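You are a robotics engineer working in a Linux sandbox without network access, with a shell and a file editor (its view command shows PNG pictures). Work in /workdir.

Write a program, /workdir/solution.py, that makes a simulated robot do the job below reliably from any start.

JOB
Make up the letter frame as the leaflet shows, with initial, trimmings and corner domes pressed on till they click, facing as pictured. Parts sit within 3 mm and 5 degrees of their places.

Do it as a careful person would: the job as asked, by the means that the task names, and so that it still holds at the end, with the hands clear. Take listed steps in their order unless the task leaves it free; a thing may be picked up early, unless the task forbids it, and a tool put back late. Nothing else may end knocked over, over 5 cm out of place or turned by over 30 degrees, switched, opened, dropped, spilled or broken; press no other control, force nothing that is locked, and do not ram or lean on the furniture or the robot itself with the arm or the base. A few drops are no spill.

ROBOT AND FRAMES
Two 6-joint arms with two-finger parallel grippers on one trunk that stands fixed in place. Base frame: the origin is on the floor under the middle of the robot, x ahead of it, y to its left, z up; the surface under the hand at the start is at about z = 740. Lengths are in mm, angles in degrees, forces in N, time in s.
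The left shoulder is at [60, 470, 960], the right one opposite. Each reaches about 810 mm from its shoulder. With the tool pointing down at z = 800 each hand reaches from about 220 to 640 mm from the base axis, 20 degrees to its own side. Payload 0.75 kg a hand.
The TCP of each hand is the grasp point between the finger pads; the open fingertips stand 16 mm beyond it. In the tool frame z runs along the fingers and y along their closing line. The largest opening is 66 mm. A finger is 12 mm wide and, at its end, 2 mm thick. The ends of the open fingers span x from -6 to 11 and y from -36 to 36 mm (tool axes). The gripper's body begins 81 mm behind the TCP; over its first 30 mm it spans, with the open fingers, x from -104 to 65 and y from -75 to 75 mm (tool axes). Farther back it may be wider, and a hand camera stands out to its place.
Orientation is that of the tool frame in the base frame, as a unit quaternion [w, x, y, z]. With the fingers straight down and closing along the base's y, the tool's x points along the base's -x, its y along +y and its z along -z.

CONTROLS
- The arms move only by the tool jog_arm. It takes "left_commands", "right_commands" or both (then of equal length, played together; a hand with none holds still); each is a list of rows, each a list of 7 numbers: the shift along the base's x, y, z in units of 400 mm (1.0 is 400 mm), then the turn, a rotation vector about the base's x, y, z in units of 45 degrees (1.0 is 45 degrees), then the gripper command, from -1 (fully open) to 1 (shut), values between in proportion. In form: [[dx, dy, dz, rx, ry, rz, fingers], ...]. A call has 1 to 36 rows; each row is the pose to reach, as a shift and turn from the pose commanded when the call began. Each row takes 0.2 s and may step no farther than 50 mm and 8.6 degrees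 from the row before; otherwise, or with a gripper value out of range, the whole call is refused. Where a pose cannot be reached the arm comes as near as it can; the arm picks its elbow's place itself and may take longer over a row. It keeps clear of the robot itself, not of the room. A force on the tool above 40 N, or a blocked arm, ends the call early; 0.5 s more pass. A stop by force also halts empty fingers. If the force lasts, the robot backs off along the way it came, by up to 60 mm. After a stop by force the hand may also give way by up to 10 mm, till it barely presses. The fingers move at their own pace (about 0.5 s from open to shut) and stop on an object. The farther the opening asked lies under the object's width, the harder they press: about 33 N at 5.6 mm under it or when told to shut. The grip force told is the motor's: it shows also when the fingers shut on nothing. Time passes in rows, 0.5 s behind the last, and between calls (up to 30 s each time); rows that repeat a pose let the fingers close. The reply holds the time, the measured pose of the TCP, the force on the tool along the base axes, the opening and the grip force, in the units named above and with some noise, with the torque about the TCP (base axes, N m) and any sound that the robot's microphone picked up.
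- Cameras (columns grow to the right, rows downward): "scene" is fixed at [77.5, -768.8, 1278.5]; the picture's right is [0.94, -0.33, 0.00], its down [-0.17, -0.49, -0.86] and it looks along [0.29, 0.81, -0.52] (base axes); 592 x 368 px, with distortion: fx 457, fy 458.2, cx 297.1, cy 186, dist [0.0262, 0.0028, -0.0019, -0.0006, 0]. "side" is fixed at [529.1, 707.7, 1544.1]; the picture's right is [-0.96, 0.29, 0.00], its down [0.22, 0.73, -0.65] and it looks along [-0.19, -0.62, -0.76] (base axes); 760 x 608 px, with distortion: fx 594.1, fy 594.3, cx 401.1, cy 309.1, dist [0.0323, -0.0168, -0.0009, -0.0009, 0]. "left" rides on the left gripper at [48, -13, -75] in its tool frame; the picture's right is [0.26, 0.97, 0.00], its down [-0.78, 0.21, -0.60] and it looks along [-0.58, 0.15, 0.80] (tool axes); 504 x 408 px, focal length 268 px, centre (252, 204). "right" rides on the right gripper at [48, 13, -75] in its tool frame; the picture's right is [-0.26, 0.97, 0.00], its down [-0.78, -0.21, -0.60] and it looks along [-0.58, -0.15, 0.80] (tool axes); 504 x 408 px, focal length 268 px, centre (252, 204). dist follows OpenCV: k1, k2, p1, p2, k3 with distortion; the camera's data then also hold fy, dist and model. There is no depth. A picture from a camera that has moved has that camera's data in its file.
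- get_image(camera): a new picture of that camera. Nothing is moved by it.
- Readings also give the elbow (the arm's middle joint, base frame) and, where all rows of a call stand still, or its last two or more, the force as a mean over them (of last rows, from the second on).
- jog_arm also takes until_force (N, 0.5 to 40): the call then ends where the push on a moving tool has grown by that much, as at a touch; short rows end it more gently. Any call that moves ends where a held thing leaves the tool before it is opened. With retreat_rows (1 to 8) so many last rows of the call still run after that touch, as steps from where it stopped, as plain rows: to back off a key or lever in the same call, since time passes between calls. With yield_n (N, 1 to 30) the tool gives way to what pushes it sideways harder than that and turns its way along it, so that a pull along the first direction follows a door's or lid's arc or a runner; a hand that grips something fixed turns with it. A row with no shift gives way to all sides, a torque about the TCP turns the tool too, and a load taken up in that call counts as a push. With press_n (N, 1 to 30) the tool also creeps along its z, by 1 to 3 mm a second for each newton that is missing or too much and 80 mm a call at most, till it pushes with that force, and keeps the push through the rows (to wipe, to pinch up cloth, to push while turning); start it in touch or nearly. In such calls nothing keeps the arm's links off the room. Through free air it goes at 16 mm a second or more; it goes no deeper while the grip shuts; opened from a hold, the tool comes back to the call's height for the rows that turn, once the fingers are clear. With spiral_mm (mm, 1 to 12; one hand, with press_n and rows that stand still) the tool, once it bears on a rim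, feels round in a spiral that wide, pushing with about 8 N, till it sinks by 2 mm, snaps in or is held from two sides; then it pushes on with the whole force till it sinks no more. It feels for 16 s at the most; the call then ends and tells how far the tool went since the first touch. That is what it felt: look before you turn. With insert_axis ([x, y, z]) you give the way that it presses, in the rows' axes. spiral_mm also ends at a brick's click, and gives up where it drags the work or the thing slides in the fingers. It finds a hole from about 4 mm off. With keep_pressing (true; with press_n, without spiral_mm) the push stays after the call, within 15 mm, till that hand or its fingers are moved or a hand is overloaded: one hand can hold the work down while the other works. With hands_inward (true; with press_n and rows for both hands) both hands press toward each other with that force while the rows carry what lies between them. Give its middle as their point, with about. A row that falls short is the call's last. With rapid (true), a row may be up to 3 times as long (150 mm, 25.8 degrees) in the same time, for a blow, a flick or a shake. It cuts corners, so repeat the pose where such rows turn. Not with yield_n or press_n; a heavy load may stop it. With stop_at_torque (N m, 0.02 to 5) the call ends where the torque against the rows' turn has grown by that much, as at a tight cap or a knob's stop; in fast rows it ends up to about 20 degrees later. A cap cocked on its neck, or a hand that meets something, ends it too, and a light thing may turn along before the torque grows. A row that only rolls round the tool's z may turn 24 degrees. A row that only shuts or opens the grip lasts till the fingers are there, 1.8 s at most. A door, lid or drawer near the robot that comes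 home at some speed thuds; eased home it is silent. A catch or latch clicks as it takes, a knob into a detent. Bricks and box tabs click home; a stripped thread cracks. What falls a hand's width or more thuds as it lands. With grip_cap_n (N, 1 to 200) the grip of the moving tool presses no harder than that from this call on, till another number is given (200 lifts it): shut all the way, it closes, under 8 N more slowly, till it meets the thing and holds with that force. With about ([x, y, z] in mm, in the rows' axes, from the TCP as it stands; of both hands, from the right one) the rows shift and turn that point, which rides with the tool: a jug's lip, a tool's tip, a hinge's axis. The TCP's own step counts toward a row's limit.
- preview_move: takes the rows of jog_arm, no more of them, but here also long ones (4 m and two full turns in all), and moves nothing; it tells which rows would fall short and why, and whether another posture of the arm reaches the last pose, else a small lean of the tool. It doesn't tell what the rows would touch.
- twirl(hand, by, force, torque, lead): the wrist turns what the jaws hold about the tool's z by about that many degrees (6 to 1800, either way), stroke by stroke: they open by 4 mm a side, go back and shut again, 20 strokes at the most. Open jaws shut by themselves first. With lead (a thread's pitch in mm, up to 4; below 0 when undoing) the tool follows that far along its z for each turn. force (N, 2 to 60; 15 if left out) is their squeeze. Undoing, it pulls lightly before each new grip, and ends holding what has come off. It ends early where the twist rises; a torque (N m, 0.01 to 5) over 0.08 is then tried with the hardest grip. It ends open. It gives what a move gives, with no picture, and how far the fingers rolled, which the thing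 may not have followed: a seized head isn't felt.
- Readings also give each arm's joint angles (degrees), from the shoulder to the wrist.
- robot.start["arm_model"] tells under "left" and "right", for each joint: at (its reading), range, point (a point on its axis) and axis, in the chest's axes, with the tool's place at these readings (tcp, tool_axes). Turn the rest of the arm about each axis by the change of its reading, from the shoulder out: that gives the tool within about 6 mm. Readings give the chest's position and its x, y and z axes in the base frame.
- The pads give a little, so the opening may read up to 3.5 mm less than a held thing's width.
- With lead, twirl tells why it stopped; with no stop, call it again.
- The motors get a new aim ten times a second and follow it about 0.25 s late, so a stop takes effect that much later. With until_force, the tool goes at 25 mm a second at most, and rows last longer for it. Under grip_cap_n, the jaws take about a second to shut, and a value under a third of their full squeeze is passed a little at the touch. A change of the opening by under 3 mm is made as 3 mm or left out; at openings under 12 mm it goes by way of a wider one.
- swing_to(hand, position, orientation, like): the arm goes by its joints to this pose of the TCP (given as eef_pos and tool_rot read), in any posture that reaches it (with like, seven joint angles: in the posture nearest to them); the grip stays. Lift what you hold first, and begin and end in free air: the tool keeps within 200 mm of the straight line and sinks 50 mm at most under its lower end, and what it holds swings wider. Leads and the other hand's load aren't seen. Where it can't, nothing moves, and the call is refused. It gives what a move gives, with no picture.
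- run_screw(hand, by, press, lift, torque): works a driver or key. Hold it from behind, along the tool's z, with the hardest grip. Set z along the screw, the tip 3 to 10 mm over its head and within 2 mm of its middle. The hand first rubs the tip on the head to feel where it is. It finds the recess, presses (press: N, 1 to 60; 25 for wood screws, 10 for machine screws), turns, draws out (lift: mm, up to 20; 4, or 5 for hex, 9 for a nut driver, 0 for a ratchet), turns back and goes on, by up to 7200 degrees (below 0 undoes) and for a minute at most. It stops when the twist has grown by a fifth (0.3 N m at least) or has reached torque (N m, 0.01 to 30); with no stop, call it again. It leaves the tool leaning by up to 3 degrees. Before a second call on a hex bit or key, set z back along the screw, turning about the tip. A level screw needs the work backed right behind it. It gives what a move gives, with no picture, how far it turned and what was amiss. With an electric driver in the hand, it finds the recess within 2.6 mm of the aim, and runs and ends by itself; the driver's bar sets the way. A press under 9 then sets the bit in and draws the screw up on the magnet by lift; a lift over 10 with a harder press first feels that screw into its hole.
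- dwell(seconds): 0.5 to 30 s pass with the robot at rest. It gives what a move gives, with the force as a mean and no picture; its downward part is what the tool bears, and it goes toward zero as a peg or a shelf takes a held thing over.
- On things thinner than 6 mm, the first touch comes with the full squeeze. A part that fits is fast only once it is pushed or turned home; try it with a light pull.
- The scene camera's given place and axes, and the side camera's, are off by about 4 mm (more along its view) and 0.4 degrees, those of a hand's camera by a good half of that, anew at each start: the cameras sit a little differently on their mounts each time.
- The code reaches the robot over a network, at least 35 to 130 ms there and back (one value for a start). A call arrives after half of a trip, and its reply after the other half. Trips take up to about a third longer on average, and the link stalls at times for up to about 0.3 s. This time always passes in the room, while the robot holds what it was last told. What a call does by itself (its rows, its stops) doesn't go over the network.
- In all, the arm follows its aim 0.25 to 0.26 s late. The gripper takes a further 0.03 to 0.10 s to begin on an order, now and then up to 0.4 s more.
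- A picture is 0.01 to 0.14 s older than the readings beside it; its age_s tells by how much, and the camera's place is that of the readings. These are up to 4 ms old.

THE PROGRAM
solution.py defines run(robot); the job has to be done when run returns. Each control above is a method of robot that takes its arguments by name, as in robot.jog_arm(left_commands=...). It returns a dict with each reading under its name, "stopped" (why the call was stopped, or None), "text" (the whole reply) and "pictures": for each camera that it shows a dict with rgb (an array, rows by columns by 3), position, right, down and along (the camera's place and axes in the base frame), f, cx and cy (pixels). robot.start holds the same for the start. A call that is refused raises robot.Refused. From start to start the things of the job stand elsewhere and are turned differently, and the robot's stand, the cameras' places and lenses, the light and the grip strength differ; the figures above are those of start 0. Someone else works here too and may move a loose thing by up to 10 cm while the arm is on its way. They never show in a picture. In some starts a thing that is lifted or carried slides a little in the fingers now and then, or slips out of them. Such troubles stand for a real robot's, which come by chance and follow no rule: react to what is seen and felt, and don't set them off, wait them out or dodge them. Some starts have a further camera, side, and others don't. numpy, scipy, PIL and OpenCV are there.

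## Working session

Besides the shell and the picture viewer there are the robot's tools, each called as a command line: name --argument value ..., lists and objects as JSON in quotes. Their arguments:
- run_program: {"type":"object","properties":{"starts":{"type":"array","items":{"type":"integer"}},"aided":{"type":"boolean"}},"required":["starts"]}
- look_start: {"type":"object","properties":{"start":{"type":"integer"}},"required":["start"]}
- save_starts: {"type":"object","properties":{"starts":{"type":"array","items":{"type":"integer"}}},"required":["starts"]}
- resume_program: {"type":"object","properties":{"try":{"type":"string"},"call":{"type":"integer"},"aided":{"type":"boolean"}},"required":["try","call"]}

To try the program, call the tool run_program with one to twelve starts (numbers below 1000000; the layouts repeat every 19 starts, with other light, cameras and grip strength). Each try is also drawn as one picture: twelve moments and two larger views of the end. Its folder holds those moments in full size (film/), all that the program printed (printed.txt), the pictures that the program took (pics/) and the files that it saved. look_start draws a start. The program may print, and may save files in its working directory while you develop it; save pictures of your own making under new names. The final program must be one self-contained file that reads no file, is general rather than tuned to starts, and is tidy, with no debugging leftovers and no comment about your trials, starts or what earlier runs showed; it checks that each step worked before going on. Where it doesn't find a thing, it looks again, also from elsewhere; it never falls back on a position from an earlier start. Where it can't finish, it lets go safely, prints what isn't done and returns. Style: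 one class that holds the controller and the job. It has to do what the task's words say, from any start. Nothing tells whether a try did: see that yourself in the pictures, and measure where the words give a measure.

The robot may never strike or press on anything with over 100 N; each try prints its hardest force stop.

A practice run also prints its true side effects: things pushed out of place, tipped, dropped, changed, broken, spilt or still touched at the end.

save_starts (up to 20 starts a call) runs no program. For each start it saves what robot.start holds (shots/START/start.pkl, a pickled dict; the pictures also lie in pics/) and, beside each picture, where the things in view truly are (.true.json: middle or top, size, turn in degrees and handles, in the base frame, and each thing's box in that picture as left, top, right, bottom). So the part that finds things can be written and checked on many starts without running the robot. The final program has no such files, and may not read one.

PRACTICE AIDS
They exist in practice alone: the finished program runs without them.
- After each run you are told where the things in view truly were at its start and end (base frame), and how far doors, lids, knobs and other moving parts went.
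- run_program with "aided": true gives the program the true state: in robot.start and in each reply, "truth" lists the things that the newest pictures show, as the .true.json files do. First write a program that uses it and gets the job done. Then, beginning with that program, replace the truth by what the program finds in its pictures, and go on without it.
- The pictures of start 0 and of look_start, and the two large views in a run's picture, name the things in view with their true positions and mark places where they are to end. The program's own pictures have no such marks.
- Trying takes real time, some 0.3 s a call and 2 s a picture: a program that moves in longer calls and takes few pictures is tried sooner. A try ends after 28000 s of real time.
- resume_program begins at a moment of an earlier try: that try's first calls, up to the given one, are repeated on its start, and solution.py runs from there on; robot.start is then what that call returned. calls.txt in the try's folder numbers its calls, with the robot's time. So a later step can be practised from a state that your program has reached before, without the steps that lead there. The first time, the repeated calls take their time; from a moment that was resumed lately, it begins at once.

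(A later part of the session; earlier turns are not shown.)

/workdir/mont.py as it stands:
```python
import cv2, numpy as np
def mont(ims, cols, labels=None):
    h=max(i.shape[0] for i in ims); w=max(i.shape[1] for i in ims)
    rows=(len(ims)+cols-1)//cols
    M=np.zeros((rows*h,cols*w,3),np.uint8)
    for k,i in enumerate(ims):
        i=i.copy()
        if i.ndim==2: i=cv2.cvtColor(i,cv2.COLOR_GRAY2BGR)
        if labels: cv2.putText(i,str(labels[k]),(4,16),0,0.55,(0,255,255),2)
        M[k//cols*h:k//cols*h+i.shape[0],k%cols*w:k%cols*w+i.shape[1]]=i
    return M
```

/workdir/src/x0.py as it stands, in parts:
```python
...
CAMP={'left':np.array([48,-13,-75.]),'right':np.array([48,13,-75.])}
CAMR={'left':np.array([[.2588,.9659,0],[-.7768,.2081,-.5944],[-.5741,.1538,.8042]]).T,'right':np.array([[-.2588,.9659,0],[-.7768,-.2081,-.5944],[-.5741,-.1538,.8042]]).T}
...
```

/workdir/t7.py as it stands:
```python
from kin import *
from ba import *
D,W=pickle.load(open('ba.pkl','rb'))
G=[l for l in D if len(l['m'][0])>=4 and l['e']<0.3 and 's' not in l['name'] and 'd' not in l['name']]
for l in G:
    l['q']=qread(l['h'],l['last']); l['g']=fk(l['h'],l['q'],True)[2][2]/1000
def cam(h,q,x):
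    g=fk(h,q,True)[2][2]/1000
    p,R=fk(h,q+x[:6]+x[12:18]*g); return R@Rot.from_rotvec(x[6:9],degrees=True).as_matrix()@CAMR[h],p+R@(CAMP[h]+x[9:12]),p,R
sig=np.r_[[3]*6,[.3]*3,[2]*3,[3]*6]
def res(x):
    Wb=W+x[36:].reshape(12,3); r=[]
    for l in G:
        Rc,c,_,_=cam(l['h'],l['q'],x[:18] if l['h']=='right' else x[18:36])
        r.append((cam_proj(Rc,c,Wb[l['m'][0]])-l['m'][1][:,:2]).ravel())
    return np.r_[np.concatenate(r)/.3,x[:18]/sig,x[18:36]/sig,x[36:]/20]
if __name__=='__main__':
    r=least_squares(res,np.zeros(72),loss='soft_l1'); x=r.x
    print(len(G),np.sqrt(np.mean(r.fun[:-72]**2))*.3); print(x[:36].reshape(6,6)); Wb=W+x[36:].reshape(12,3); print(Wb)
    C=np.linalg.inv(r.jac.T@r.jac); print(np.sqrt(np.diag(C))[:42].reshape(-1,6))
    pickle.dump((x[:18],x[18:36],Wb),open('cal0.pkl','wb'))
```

View /workdir/v/a.png

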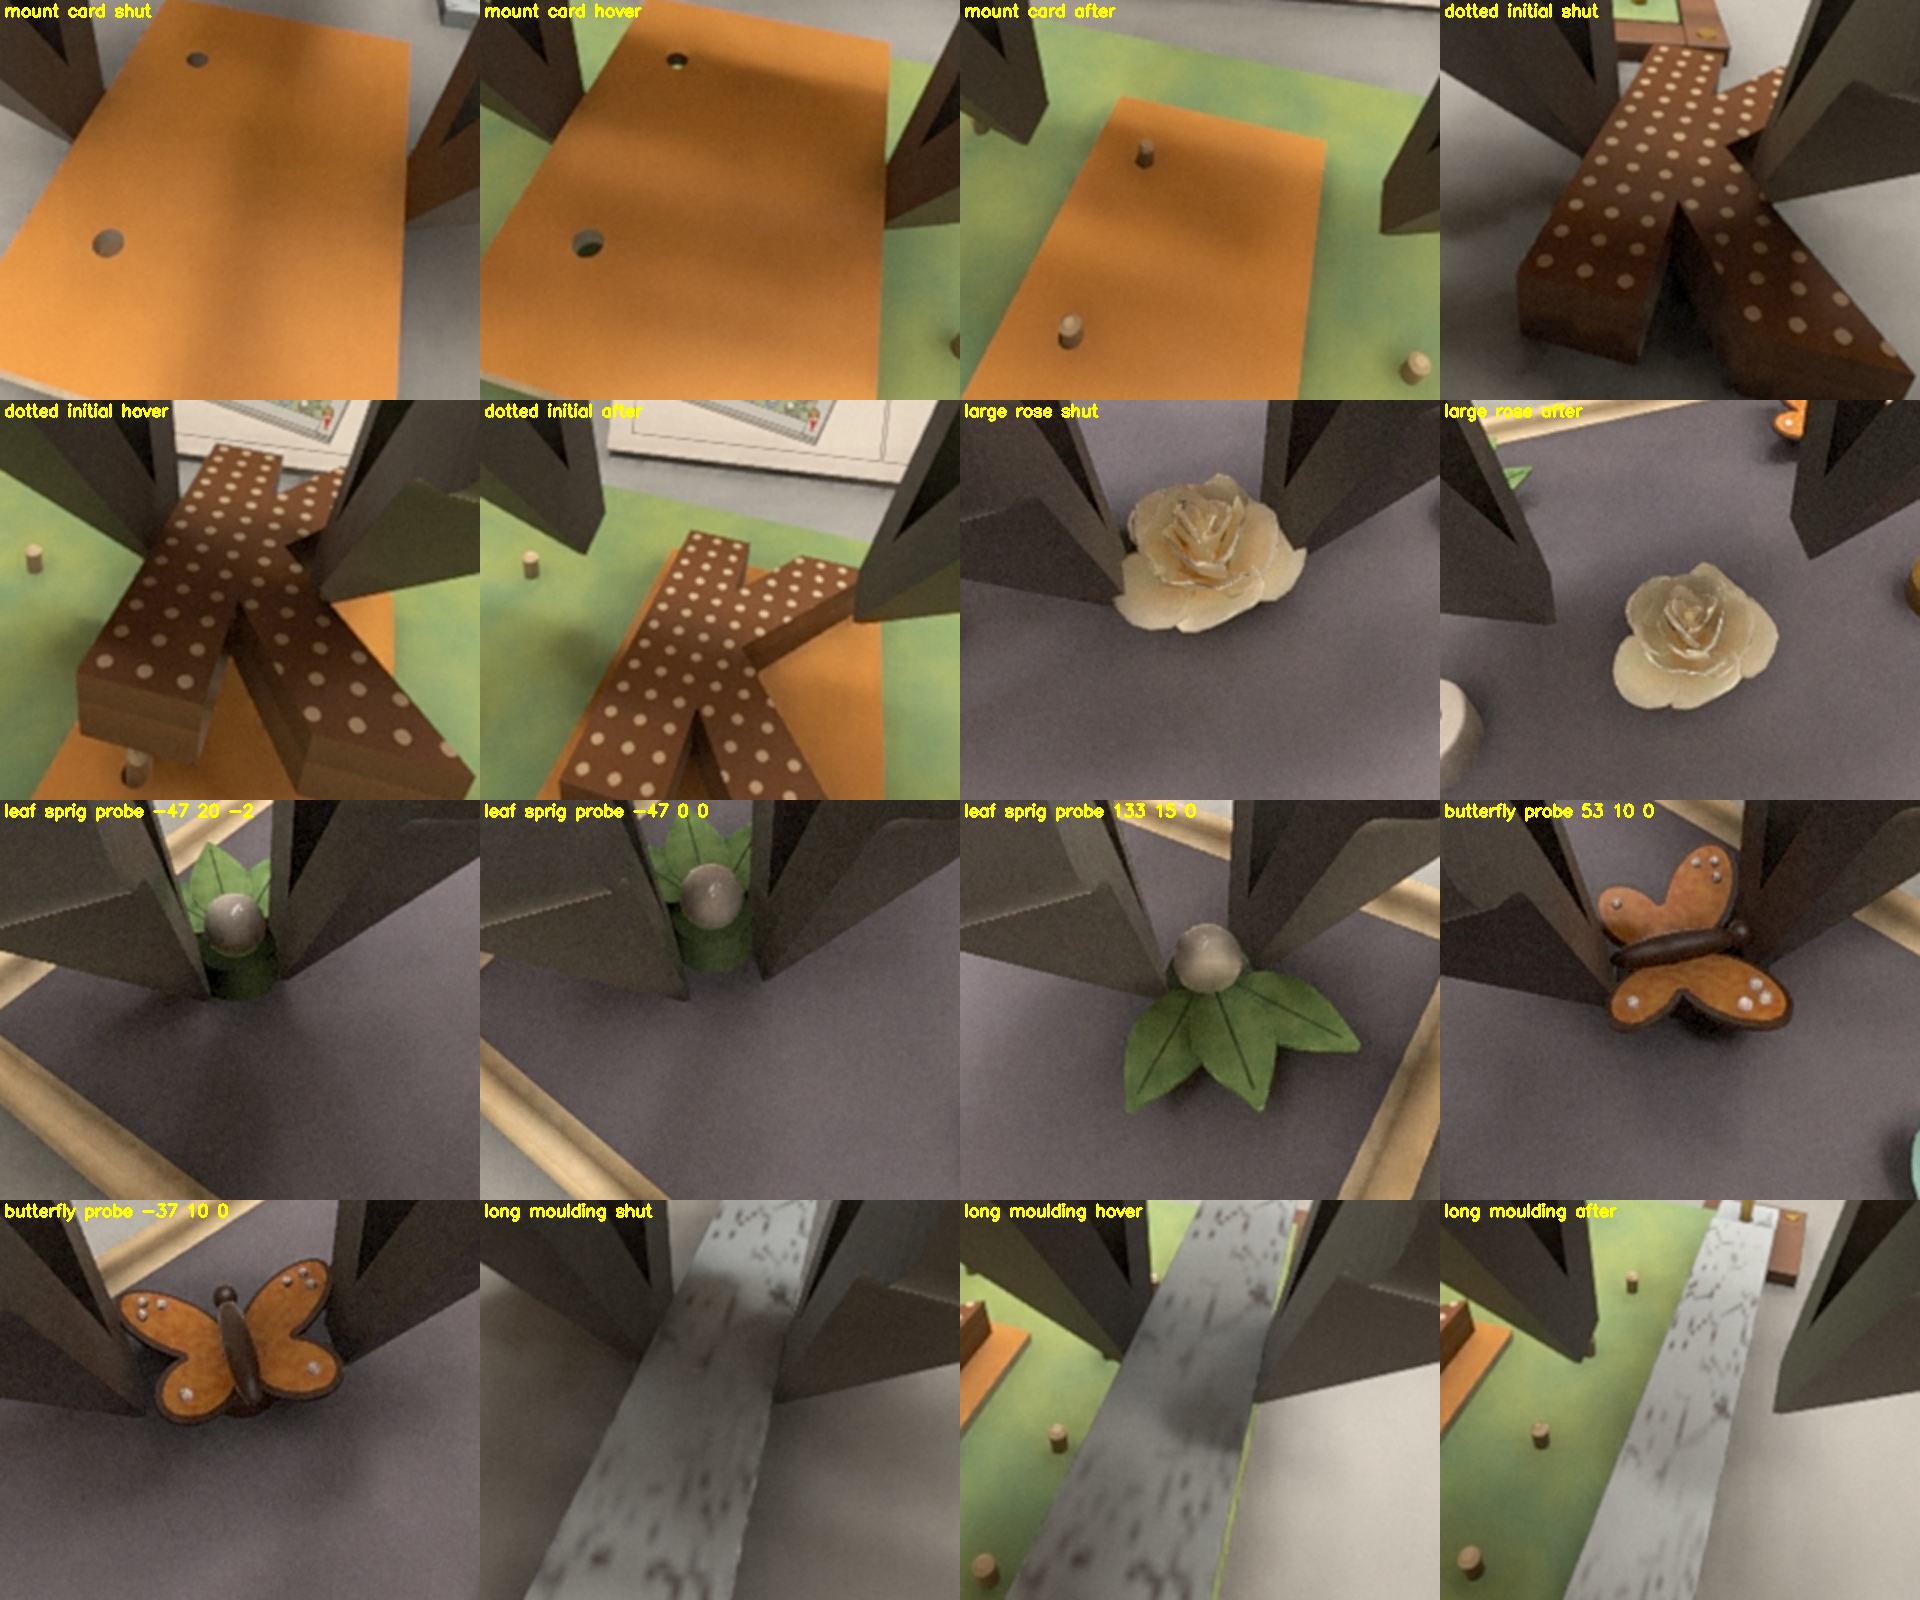

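```bash
cd /workdir; cat > t12.py <<'E'
from t8 import *
def ray(px,x=xr,h='right'):
    px=(np.array(px,float)+.5)/2-.5; Rc=Rot.from_rotvec(x[6:9],degrees=True).as_matrix()@CAMR[h]; c=CAMP[h]+x[9:12]
    return c,np.c_[(px-[251.5,203.5])/267.5,np.ones(len(px))]@Rc.T
def onplane(px,n,d0):
    c,d=ray(px); return c+d*((d0-c@n)/(d@n))[:,None]
n=np.array([1,0,.255]); d0=8.2+16.5*.255
print(onplane([(499,289),(692,357),(260,456)],n,d0))
print(onplane([(1428-1008,310),(1140-1008,488),(1588-1008,269),(1885-1008,321)],n,d0))
print(onplane([(452,1118-816),(183,1290-816),(545,1093-816),(800,1153-816)],n,d0))
print(onplane([(332,332),(0,510),(680,245),(1007,263)],n,d0))
n=np.array([1,0,0.]);
print(onplane([(1510-1008,1226-816),(1785-1008,1157-816),(1370-1008,1260-816),(1170-1008,1288-816)],n,29.7))
E
python t12.py
```

```text
[[  7.86   0.45  17.83]
 [ 22.24  20.63 -38.56]
 [ 22.47 -17.48 -39.48]]
[[  8.16 -14.9   16.66]
 [ 22.72 -29.96 -40.44]
 [  7.99  15.68  17.3 ]
 [ 22.49  33.93 -39.54]]
[[  8.18  -8.55  16.57]
 [ 22.54 -25.15 -39.75]
 [  7.76   9.21  18.24]
 [ 22.44  28.53 -39.36]]
[[  8.09 -33.08  16.92]
 [ 22.27 -46.62 -38.68]
 [  8.33  33.17  15.98]
 [ 20.83  47.6  -33.02]]
[[ 29.7    6.85 -50.52]
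 [ 29.7   22.51 -49.67]
 [ 29.7   -1.86 -50.88]
 [ 29.7  -16.65 -49.2 ]]
```

```bash
cd /workdir; ls; ls src runs; cat src/x0.py
```

```text
ba.pkl
ba.py
base.py
boards.pkl
cal0.pkl
dry.py
e1.py
e2.py
e3.py
e4.py
e5.py
e6.py
geo.py
kin.py
mont.py
pics
runs
sheet.py
shots
solution.py
src
start0
t1.py
t10.py
t11.py
t12.py
t2.py
t3.py
t4.py
t5.py
t6.py
t7.py
t8.py
t9.py
v
runs:
002_start0
003_start0
004_start0
005_start0
006_start0
007_start0
007_start1
008_start0
008_start1
009_start0
010_start0
011_start0
012_start0

src:
e7.py
e8.py
e9.py
x0.py
x1.py
import numpy as np, cv2, pickle, time
from scipy.spatial.transform import Rotation
np.set_printoptions(precision=2,suppress=True,linewidth=220)
HANDS=('left','right')
SHOULDER={'left':np.array([60.,470,960]),'right':np.array([60.,-470,960])}
SIGNS={'left':np.array([-1,1,1,-1,1,-1]),'right':np.ones(6)}
STIFF=np.array([6,6,7,2,2,2.])*1000
DOWN=np.diag([-1.,1,-1]); UP=np.array([0,0,1.])
CAMP={'left':np.array([48,-13,-75.]),'right':np.array([48,13,-75.])}
CAMR={'left':np.array([[.2588,.9659,0],[-.7768,.2081,-.5944],[-.5741,.1538,.8042]]).T,'right':np.array([[-.2588,.9659,0],[-.7768,-.2081,-.5944],[-.5741,-.1538,.8042]]).T}
def rz(a): c,s=np.cos(np.radians(a)),np.sin(np.radians(a)); return np.array([[c,-s,0],[s,c,0],[0,0,1]])
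def ry(a): c,s=np.cos(np.radians(a)),np.sin(np.radians(a)); return np.array([[c,0,s],[0,1,0],[-s,0,c]])
def rot(v): return cv2.Rodrigues(np.radians(np.array(v,float)))[0]
def rotvec(R): return Rotation.from_matrix(R).as_rotvec(degrees=True)
def aimed(heading,tilt): return rz(heading)@ry(-tilt)@DOWN
def fk(h,q):
    A=rz(q[0]); U=A@ry(q[1]); F=U@ry(q[2]); R=F@rz(q[3])@ry(q[4])@rz(q[5])
    return SHOULDER[h]+U@[59.55,0,300]+300*F[:,2]+199.7*R[:,2],R
def jac(h,q,pt=(0,0,0)):
    A=rz(q[0]); U=A@ry(q[1]); e=SHOULDER[h]+U@[59.55,0,300]; F=U@ry(q[2]); w=e+300*F[:,2]; G=F@rz(q[3]); R=G@ry(q[4])@rz(q[5]); p=w+199.7*R[:,2]+R@pt
    ax=np.array([A[:,2],A[:,1],A[:,1],F[:,2],G[:,1],R[:,2]]); o=np.array([SHOULDER[h],SHOULDER[h],e,w,w,w])
    return np.vstack([np.cross(ax,p-o).T,ax.T])
def ik(h,p,R):
    w=p-199.7*R[:,2]-SHOULDER[h]; r=np.hypot(w[0],w[1]); a,b=np.hypot(300,59.55),300.; D=min(np.hypot(r,w[2]),a+b-1e-3)
    psi=np.degrees(np.arctan2(w[1],w[0])); th=np.arctan2(r,w[2])
    q1=np.degrees(th-np.arccos((a*a+D*D-b*b)/(2*a*D))-np.arctan2(59.55,300)); fo=np.degrees(th+np.arccos((b*b+D*D-a*a)/(2*b*D)))
    M=(rz(psi)@ry(fo)).T@R
    return np.r_[psi,q1,fo-q1,np.degrees([np.arctan2(M[1,2],M[0,2]),np.arccos(np.clip(M[2,2],-1,1)),np.arctan2(M[2,1],-M[2,0])])]
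class Core:
    def __init__(s,robot):
        s.robot=robot; s.now=robot.start; s.cal={h:np.zeros(18) for h in HANDS}; s.aim={}; s.jaw={h:-1. for h in HANDS}; s.log=[]; s.n=0
        s.side={h:np.zeros(6) for h in HANDS}; s.verbose=False
    def read(s,h):
        d=s.now; q0=np.array(d[h+'_joint angles'])[[0,1,3,4,5,6]]*SIGNS[h]; p,R=fk(h,q0); J=jac(h,q0)
        Rr=Rotation.from_quat(np.roll(d[h+'_tool_rot'],-1)).as_matrix()
        A=np.vstack([np.radians(J[:3])/.07,J[3:]/.08,np.eye(6)/.05]); b=np.r_[(d[h+'_eef_pos']-p)/.07,rotvec(Rr@R.T)/.08,np.zeros(6)]
        return q0+np.linalg.lstsq(A,b,rcond=None)[0]
    def err(s,h,q): x=s.cal[h]; return x[:6]+x[12:18]*jac(h,q)[2]/1000
    def pose(s,h): q=s.read(h); return fk(h,q+s.err(h,q))
    def solve(s,h,p,R): q=ik(h,p,R); return q-s.err(h,q)
    def swing(s,h,q):
        p,R=fk(h,q); s.now=s.robot.swing_to(hand=h,position=p.tolist(),orientation=np.roll(Rotation.from_matrix(R).as_quat(),1).tolist()); s.aim[h]=np.array(q,float); s.n+=1
    def play(s,h,qs,width=None,step=45,**kw):
        if width is not None: s.jaw[h]=float(np.clip(1-width/33,-1,1))
        Q=[]; a=s.aim[h]
        for q in qs:
            (pa,Ra),(pb,Rb)=fk(h,a),fk(h,q); n=int(max(np.linalg.norm(pa-pb)/step*1.1,np.linalg.norm(rotvec(Ra@Rb.T))/7,abs(q-a).max()/7))+1
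            Q+=[a+(q-a)*(i+1)/n for i in range(n)]; a=q
        for i in range(0,len(Q),36):
            p0,R0=fk(h,s.aim[h]); rows=[]
            for q in Q[i:i+36]:
                p,R=fk(h,q); rows.append([*((p-p0)/400).tolist(),*(rotvec(R@R0.T)/45).tolist(),s.jaw[h]])
            s.now=s.robot.jog_arm(**{h+'_commands':rows},**kw); s.aim[h]=q.copy(); s.n+=1
            t=s.now['text']
            if s.now['stopped']: print('STOP',s.now['stopped']); s.aim[h]=s.read(h); return
            for ln in t.split('\n'):
                if not ln.startswith(('left','right','chest','time_s','stops so','stopped in')): print('   >>',ln)
    def band(s,h,q):
        r=abs(jac(h,q)[2,1]); w=np.array([.17,.3+.0016*r,.3,.22,.22,.22])
        return np.array([0,-.45-w[1],-.25,-.03,-.17,-.03]),w
    def nudge(s,h,dq,hold=1,**kw):
        side=np.sign(dq); w=s.band(h,s.aim[h])[1]
        s.play(h,[s.aim[h]+dq+(side-s.side[h])*w]*(1+hold),**kw); s.side[h]=side
    def line(s,h,p,R,width=None,step=30,hold=1):
        p0,R0=s.pose(h); v=rotvec(R@R0.T); n=int(max(np.linalg.norm(p-p0)/step,np.linalg.norm(v)/6))+1; q=s.read(h); Q=[]
        for i in range(1,n+1):
            t=s.solve(h,p0+(p-p0)*i/n,rot(v*i/n)@R0); side=np.clip((t-q)*n/.1,-1,1); mid,w=s.band(h,t)
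            if i==1: Q.append(q+mid+side*w)
            Q.append(t+mid+side*w); q=t
        s.play(h,Q+[Q[-1]]*hold,width); s.side[h]=side
    def settle(s,h,p,R,pt,tol=.4,tries=10,free=True):
        """bring tool point pt on to the shoulder's arc through p"""
        for k in range(tries+1):
            q=s.read(h); pp,RR=s.pose(h); J=np.radians(jac(h,q,pt)[:3]); e=p-pp-RR@pt
            d=np.linalg.solve(J[:,:3],e); lat=e-J[:,1]*e[2]/J[2,1]
            if s.verbose: print('      it',k,lat[:2],round(e[2],2),s.aim[h]-q,q)
            if k==tries or (np.linalg.norm(lat)<tol and (free or abs(e[2])<.7)): return k,lat,round(e[2],2)
            dq=np.zeros(6); dq[:3]=d
            for j in(0,2):
                c=J[:,j]-J[:,1]*J[2,j]/J[2,1]
                if np.linalg.norm(c*dq[j])<tol*.6: dq[j]=0
            dq[1]=(e[2]-J[2,2]*dq[2])/J[2,1]
            if free:
                room=-(e[2]-J[2,2]*dq[2]); dq[1]=0 if room>free else (e[2]+free+1.5-J[2,2]*dq[2])/J[2,1]
            elif abs(dq[1]*J[2,1])<.5: dq[1]=0
            s.nudge(h,dq*.85)
    def pic(s,h,name):
        r=s.robot.get_image(camera=h); s.n+=1
        s.log.append(dict(name=name,h=h,pic=r['pictures'][h],last={k:v for k,v in s.now.items() if k!='pictures'},q=s.read(h) if h in HANDS else None,cal=s.cal.get(h),truth=r.get('truth')))
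        return r['pictures'][h]
    def save(s): pickle.dump(s.log,open('log.pkl','wb'))
    def show(s,h,pt,ref,tag=''):
        p,R=s.pose(h); print(s.n,tag,'d',p+R@pt-ref,'e',s.aim[h]-s.read(h),'F',np.array(s.now.get(h+'_mean force',s.now[h+'_ft_force'])),'w',s.now[h+'_gripper_width'],'tilt',round(np.degrees(np.arccos(-R[2,2])),1))
CAL0={'right':np.array([.56,.6,-.68,-1.59,.76,-.71,-.21,.05,.01,-.38,-1.34,-.47,0,.51,-.88,-.69,-.47,0]),'left':np.array([-.16,.22,-.07,.42,.39,.08,-.24,-.13,-.01,-.66,.8,2.32,0,.26,-.11,-1.06,-.84,0])}
def Bw(u,v,z): return np.array([436.56+v,69.8-u,746.8+z])
```

```bash
cd /workdir; cat src/x1.py; cat src/e9.py; cat sheet.py; cat geo.py
```

```text
def cs(t): return np.cos(np.radians(t)),np.sin(np.radians(t))
class X(Core):
    G=np.array([4,0,12.])
    def truth(s,h,name,near):
        s.pic(h,'look'); T=[t for t in s.log.pop()['truth'] if t['name']==name]
        return min(T,key=lambda t:np.linalg.norm(np.array(t['centre'][:2])-near[:2])) if T else None
    def tr(s,name,p):
        T=[t for t in s.log[-1]['truth'] if t['name']==name]
        if T: t=min(T,key=lambda t:np.linalg.norm(np.array(t['centre'])-p)); print('truth',t['centre'],t['yaw'],t['tilt'],t['foot_top_z'])
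        else: print()
    def probe(s,h,name,O,heading,t,clear,wopen,off=0):
        R=aimed(heading,t); c,n=cs(t); at=np.array(O)+(clear+4.5*c+4.2*n)*UP+rz(heading)@[off,0,0]
        s.play(h,[s.solve(h,at+50*UP-R@s.G,R)],width=wopen); s.line(h,at+30*UP-R@s.G,R); s.line(h,at+4*UP-R@s.G,R,step=8); s.settle(h,at,R,s.G,.6,free=False)
        s.play(h,[s.aim[h]]*6,width=0); s.show(h,s.G,at,f'probe {name} {heading} {t} {off}'); s.pic(h,f'{name} probe {heading} {t} {off}'); s.tr(name,at)
        s.play(h,[s.aim[h]]*4,width=wopen); s.line(h,at+35*UP-R@s.G,R,step=8)
    def pick(s,h,name,O,heading,t,clear,wopen,off=(0,0),cap=200,yaw=0):
        R=aimed(heading,t); c,n=cs(t); zG=clear+4.5*c+4.2*n; O=np.array(O,float)
        def at(): return O+zG*UP+rz(yaw)@[*off,0]
        s.play(h,[s.solve(h,at()+70*UP-R@s.G,R)],width=wopen)
        for z in(35,30):
            s.line(h,at()+z*UP-R@s.G,R); T=s.truth(h,name,O)
            if T is not None:
                if np.linalg.norm(O[:2]-T['centre'][:2])>8: print('moved',T)
                if name!='leaf sprig': O[:2]=T['centre'][:2]
                pass
        s.pic(h,name+' above'); s.line(h,at()+4*UP-R@s.G,R,step=8)
        print(name,s.settle(h,at(),R,s.G,.6,free=False)); s.pic(h,name+' at')
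        s.play(h,[s.aim[h]]*7,width=0,grip_cap_n=cap); s.show(h,s.G,at(),'shut'); s.pic(h,name+' shut')
        pp,RR=s.pose(h); s.pt=RR.T@(O-pp); s.Rh=RR.T@rz(yaw); print('pt',s.pt)
        s.line(h,pp+12*UP,RR,step=4); s.line(h,pp+55*UP,RR); s.pic(h,name+' lift'); pp,RR=s.pose(h); print('held',pp+RR@s.pt,end=' '); s.tr(name,pp)
        s.R=RR
    def peck(s,h,P,top,R,d):
        pt=s.pt; rad=rz(s.aim[h][0]); T=P+rad@[*d,0]+top*UP
        s.line(h,T+9*UP-R@pt,R,step=4); s.line(h,T+5*UP+rad@[1.5,0,0]-R@pt,R,step=4)
        k=s.settle(h,T,R,pt,.4,free=2.)
        q=s.read(h); J=np.radians(jac(h,q,pt)[:3]); pp,RR=s.pose(h); dz=T[2]-.5-(pp+RR@pt)[2]
        s.nudge(h,np.array([0,dz/J[2,1],0,0,0,0])); a=s.aim[h]; o=f'{s.n} off {d} it {k[0]}'
        def st(): pp,RR=s.pose(h); return f" | {rad.T@(pp+RR@pt-P)} Fz {s.now[h+'_ft_force'][2]}"
        o+=st(); ff=jac(h,q,pt)[:3].T@-UP/STIFF
        s.play(h,[a+ff*f for f in(1.5,3,3)]); print(o+st()); return a,ff
    def press(s,h,P,name,top=45):
        pp,RR=s.pose(h); z=(pp+RR@s.pt-P)[2]; q=s.read(h); a=s.aim[h].copy(); ff=jac(h,q,s.pt)[:3].T@-UP/STIFF; f=0
        while f<top and not s.now['stopped'] and s.now[h+'_ft_force'][2]<29:
            f+=5; s.play(h,[a+ff*f]*2); s.show(h,s.pt,P,f'F{f}')
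            if 'snap' in s.now['text']: break
        s.pic(h,name+' pressed')
        s.play(h,[a+ff*f*k for k in(.6,.3,0)]+[a-3*ff]*2); s.show(h,s.pt,P,'relax')
    def leave(s,h,w,name):
        s.play(h,[s.aim[h]]*4,width=w); pp,RR=s.pose(h); s.line(h,pp+25*UP,RR,step=6); s.pic(h,name+' after');s.tr(name,pp); s.line(h,pp+70*UP,RR)
    def place(s,h,P,top,turn,name,w,offs=(),force=45):
        R=rz(turn)@s.Rh.T; s.play(h,[s.solve(h,P+60*UP-R@s.pt,R)]); s.line(h,P+(top+14)*UP-R@s.pt,R); s.pic(h,name+' hover'); Z=[]
        for d in offs:
            a,ff=s.peck(h,P,top,R,d); pp,RR=s.pose(h); Z.append((pp+RR@s.pt-P)[2]); s.play(h,[a])
        s.peck(h,P,top,R,offs[int(np.argmin(Z))] if Z else (0,0)); s.pic(h,name+' on'); s.press(h,P,name,force); s.leave(h,w,name)
CROSS=[(0,0),(1,0),(-1,0),(0,1),(0,-1),(2,0),(-2,0),(0,2),(0,-2),(3,0),(-3,0),(0,3),(0,-3)]
def run(robot):
    b=X(robot); b.cal=CAL0; h='left'
    b.swing('left',ik('left',np.array([300,300,900.]),aimed(-30,0))); b.swing('right',ik('right',np.array([330,-300,900.]),aimed(0,0)))
    try:
        b.pick(h,'mount card',(265,158,748.8),86,10,-1,66,cap=12,yaw=-4); b.place(h,Bw(0,18,0),11,-90,'mount card',66,force=10)
        b.play(h,[ik('left',np.array([300,300,900.]),aimed(-30,0))],grip_cap_n=200)
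        b.pick(h,'dotted initial',(283,-49,738.8),-18,25,2,56,off=(-11,0),yaw=-108); b.place(h,Bw(0,18,4),7,-90,'dotted initial',50)
        b.play(h,[ik('left',np.array([300,300,900.]),aimed(-30,0))])
        h='right'
        b.pick(h,'large rose',(411,-234,742.8),-7,10,2,48,yaw=-97); b.place(h,Bw(67,43,0),7,-45,'large rose',44) if 0 else None
        b.line(h,np.array([411,-234,743.3])-b.R@b.pt,b.R,step=10); b.leave(h,48,'large rose')
        S=(475.5,-184,742.8); F=(462,-298.5,742.8)
        b.probe(h,'leaf sprig',S,-47,20,2,40,-2); b.probe(h,'leaf sprig',S,-47,0,2,44,0); b.probe(h,'leaf sprig',S,133,15,2,50,0)
        b.probe(h,'butterfly',F,53,10,2,46); b.probe(h,'butterfly',F,-37,10,2,60)
        b.play(h,[ik('right',np.array([330,-300,900.]),aimed(0,0))]); h='left'
        b.pick(h,'long moulding',(425,238,738.8),1,15,2,44,yaw=1); b.place(h,Bw(0,-79,0),19,-90,'long moulding',36,force=15)
    finally: b.save()
import sys,pickle,cv2,numpy as np
from mont import *
def crop(l,box=(132,40,372,240),s=2,gam=.75):
    x0,y0,x1,y1=box; im=(255*(l['pic']['rgb'][y0:y1,x0:x1][::-1,::-1,::-1]/255)**gam).astype(np.uint8)
    return cv2.resize(im,None,fx=s,fy=s,interpolation=cv2.INTER_CUBIC)
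if __name__=='__main__':
    L=pickle.load(open(f'runs/{sys.argv[1]}/log.pkl','rb'))
    if len(sys.argv)>2: L=[l for l in L if any(k in l['name'] for k in sys.argv[2].split(','))]
    cv2.imwrite('v/a.png',mont([crop(l) for l in L],4,[l['name'] for l in L]))
import numpy as np, cv2, pickle, json
from scipy.spatial.transform import Rotation as Rot
def camR(p): return np.array([p['right'],p['down'],p['along']],float).T
def K(p): return np.array([[p['f'],0,p['cx']],[0,p.get('fy',p['f']),p['cy']],[0,0,1.]])
def rays(p,uv):
    uv=np.array(uv,float).reshape(-1,1,2)
    n=cv2.undistortPoints(uv,K(p),np.array(p.get('dist',np.zeros(5)),float)).reshape(-1,2)
    return np.c_[n,np.ones(len(n))]@camR(p).T
def onz(p,uv,z):
    d=rays(p,uv); c=np.array(p['position'],float)
    return c+d*((z-c[2])/d[:,2])[:,None]
def proj(p,X):
    X=(np.array(X,float).reshape(-1,3)-p['position'])@camR(p)
    return cv2.projectPoints(X,np.zeros(3),np.zeros(3),K(p),np.array(p.get('dist',np.zeros(5)),float))[0].reshape(-1,2)
def tri(ps,uvs):
    A=np.zeros((3,3));b=np.zeros(3)
    for p,uv in zip(ps,uvs):
        d=rays(p,uv)[0]; d/=np.linalg.norm(d); M=np.eye(3)-np.outer(d,d); A+=M; b+=M@p['position']
    return np.linalg.solve(A,b)
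```

```bash
cd /workdir; cat t1.py; cat ba.py; cat t7.py
```

```text
from geo import *
from mont import *
def topview(p,z,x0=150,x1=800,y0=-550,y1=600,res=2.):
    xs=np.arange(x1,x0,-res); ys=np.arange(y1,y0,-res)
    X,Y=np.meshgrid(xs,ys,indexing='ij')
    uv=proj(p,np.c_[X.ravel(),Y.ravel(),np.full(X.size,z)]).reshape(*X.shape,2).astype(np.float32)
    return cv2.remap(p['rgb'],uv[...,0],uv[...,1],cv2.INTER_LINEAR)
if __name__=='__main__':
  out={}
  for s in range(19):
    P=pickle.load(open(f'shots/{s}/start.pkl','rb'))['pictures']; M=0
    for c in('scene','side'):
        t=topview(P[c],748); h=cv2.cvtColor(t,cv2.COLOR_RGB2HSV)
        m=((h[...,0]>27)&(h[...,0]<55)&(h[...,1]>90)&(h[...,2]>50)).astype(np.uint8)
        m=cv2.morphologyEx(m,cv2.MORPH_OPEN,np.ones((5,5)))
        n,l,st,ce=cv2.connectedComponentsWithStats(m); k=1+np.argmax(st[1:,4]) if n>1 else 0
        r=cv2.minAreaRect(np.argwhere(l==k).astype(np.float32))
        if st[k,4]>np.sum(M) and k: M=st[k,4]; best=r
    (a,b),(w,hh),ang=best
    if w>hh: ang-=90; w,hh=hh,w
    out[s]=(800-2*a,600-2*b,(ang+45)%90-45)
    x,y=out[s][:2]
    print(s,np.round(out[s]),2*round(w),2*round(hh),'dL',round(np.hypot(x-60,y-470)),'dR',round(np.hypot(x-60,y+470)))
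  pickle.dump(out,open('boards.pkl','wb'))
from base import *
from geo import *
from scipy.optimize import least_squares
np.set_printoptions(precision=2,suppress=True,linewidth=200)
PEG=np.array([(-63,40),(-53,-4),(-68,-43),(-30,-46),(0,-46),(30,-46),(59,-49),(74,-18),(50,7),(67,43),(-15,40),(-15,-4)],float)
H=np.array([6]*10+[10,10.])
def blobs(rgb):
    a=cv2.GaussianBlur(rgb.astype(np.float32),(0,0),0.6)+4; c=np.log(a[...,0]/a[...,1])
    bg=cv2.medianBlur(np.clip(128+200*c,0,255).astype(np.uint8),31).astype(np.float32); bg=(bg-128)/200
    gb=cv2.medianBlur(np.clip(128+100*np.log(a[...,1]/a[...,2]),0,255).astype(np.uint8),31)
    m=((c-bg>0.17)&(bg<0.0)&(gb>150)).astype(np.uint8)
    n,l,st,ce=cv2.connectedComponentsWithStats(m); out=[]
    for k in range(1,n):
        x,y,w,h,A=st[k]
        if not 10<A<400 or x<3 or y<3 or x+w>501 or y+h>405 or A<0.4*w*h: continue
        s=np.s_[y-3:y+h+3,x-3:x+w+3]; mm=(l[s]==k).astype(np.uint8); d=cv2.dilate(mm,np.ones((3,3))); ring=(cv2.dilate(mm,np.ones((7,7)))-cv2.dilate(mm,np.ones((5,5))))>0
        if c[s][ring].max()>0.1 or a[s][ring][:,1].min()<40: continue
        b0=np.median(c[s][ring]); f=np.percentile(c[s][mm>0],70)
        al=np.clip(((c[s]-b0)/(f-b0)-.2)/.6,0,1)*d; yy,xx=np.mgrid[s]
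        out.append(((al*xx).sum()/al.sum(),(al*yy).sum()/al.sum(),al.sum()))
    return np.array(out).reshape(-1,3)
def cam_proj(Rc,c,X,f=267.5):
    Y=(X-c)@Rc; return Y[:,:2]/Y[:,2:]*f+[251.5,203.5]
def match(p,B,W):
    if len(B)<4: return None
    g=onz(p,B[:,:2],750)[:,:2]; g=g[:,0]+1j*g[:,1]; w=W[:,0]+1j*W[:,1]; best=(0,)
    for i in range(len(g)):
      for j in range(i):
        for a in range(12):
          if abs(g[i]-w[a])>45: continue
          for b in range(12):
            if a==b or abs(g[j]-w[b])>45: continue
            s=(w[a]-w[b])/(g[i]-g[j])
            if abs(s-1)>0.35: continue
            D=abs((w[a]+s*(g-g[i]))[:,None]-w[None]); sc=np.maximum(0,1-D.min(1)/9).sum()
            if sc>best[0]: best=(sc,D.argmin(1),D.min(1)<9)
    if best[0]<3: return None
    return best[1][best[2]],B[best[2]]
def world(P,H,c=(440,76),z=746): return np.c_[c[0]+P[:,1],c[1]-P[:,0],z+H/2]
def pnp(p,idx,B,W):
    R0=camR(p);c0=np.array(p['position'],float)
    f=lambda x:(cam_proj(Rot.from_rotvec(x[:3]).as_matrix()@R0,c0+x[3:],W[idx])-B[:,:2]).ravel()
    r=least_squares(f,np.zeros(6),x_scale=[.01]*3+[1]*3,loss='soft_l1',f_scale=.5); return r.x,np.sqrt(np.mean(r.fun**2))
if __name__=='__main__':
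    L=pickle.load(open('runs/005_start0/log.pkl','rb')); W=world(PEG,H); D=[]
    for l in L:
        m=match(l['pic'],blobs(l['pic']['rgb']),W)
        if m is None or len(m[0])<4: continue
        x,e=pnp(l['pic'],*m,W); l['m']=m;l['x']=x;l['e']=e
        if e<2.5: D.append(l)
    print(len(D),len(L),np.percentile([l['e'] for l in D],[10,50,90]))
    for it in range(12):
        G=[l for l in D if 's' not in l['name'] and len(l['m'][0])>=5]
        Ws=W.copy()
        for k in range(12):
            ob=[(Rot.from_rotvec(l['x'][:3]).as_matrix()@camR(l['pic']),l['pic']['position']+l['x'][3:],l['m'][1][list(l['m'][0]).index(k),:2]) for l in G if k in l['m'][0]]
            Ws[k]=least_squares(lambda X:np.concatenate([cam_proj(R,c,X[None])[0]-u for R,c,u in ob]),W[k],loss='soft_l1',f_scale=.5).x
        W=Ws
        for l in G: l['x'],l['e']=pnp(l['pic'],*l['m'],W)
    print(np.percentile([l['e'] for l in G],[10,50,90])); print(np.c_[76-W[:,1],W[:,0]-440,W[:,2]])
    for l in D: l['x'],l['e']=pnp(l['pic'],*l['m'],W); l['pic']={k:v for k,v in l['pic'].items() if k!='rgb'}
    pickle.dump((D,W),open('ba.pkl','wb'))
    for l in D[::4]:
        h=l['h'];p=l['pic'];R=Rot.from_rotvec(l['x'][:3]).as_matrix(); t=np.array(l['last'][h+'_eef_pos'])
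        print(l['name'],len(l['m'][0]),round(l['e'],2),np.degrees(l['x'][:3]),l['x'][3:],'tcp',R@(t-p['position'])+p['position']+l['x'][3:]-t)
from kin import *
from ba import *
D,W=pickle.load(open('ba.pkl','rb'))
G=[l for l in D if len(l['m'][0])>=4 and l['e']<0.3 and 's' not in l['name'] and 'd' not in l['name']]
for l in G:
    l['q']=qread(l['h'],l['last']); l['g']=fk(l['h'],l['q'],True)[2][2]/1000
def cam(h,q,x):
    g=fk(h,q,True)[2][2]/1000
    p,R=fk(h,q+x[:6]+x[12:18]*g); return R@Rot.from_rotvec(x[6:9],degrees=True).as_matrix()@CAMR[h],p+R@(CAMP[h]+x[9:12]),p,R
sig=np.r_[[3]*6,[.3]*3,[2]*3,[3]*6]
def res(x):
    Wb=W+x[36:].reshape(12,3); r=[]
    for l in G:
        Rc,c,_,_=cam(l['h'],l['q'],x[:18] if l['h']=='right' else x[18:36])
        r.append((cam_proj(Rc,c,Wb[l['m'][0]])-l['m'][1][:,:2]).ravel())
    return np.r_[np.concatenate(r)/.3,x[:18]/sig,x[18:36]/sig,x[36:]/20]
if __name__=='__main__':
    r=least_squares(res,np.zeros(72),loss='soft_l1'); x=r.x
    print(len(G),np.sqrt(np.mean(r.fun[:-72]**2))*.3); print(x[:36].reshape(6,6)); Wb=W+x[36:].reshape(12,3); print(Wb)
    C=np.linalg.inv(r.jac.T@r.jac); print(np.sqrt(np.diag(C))[:42].reshape(-1,6))
    pickle.dump((x[:18],x[18:36],Wb),open('cal0.pkl','wb'))
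```

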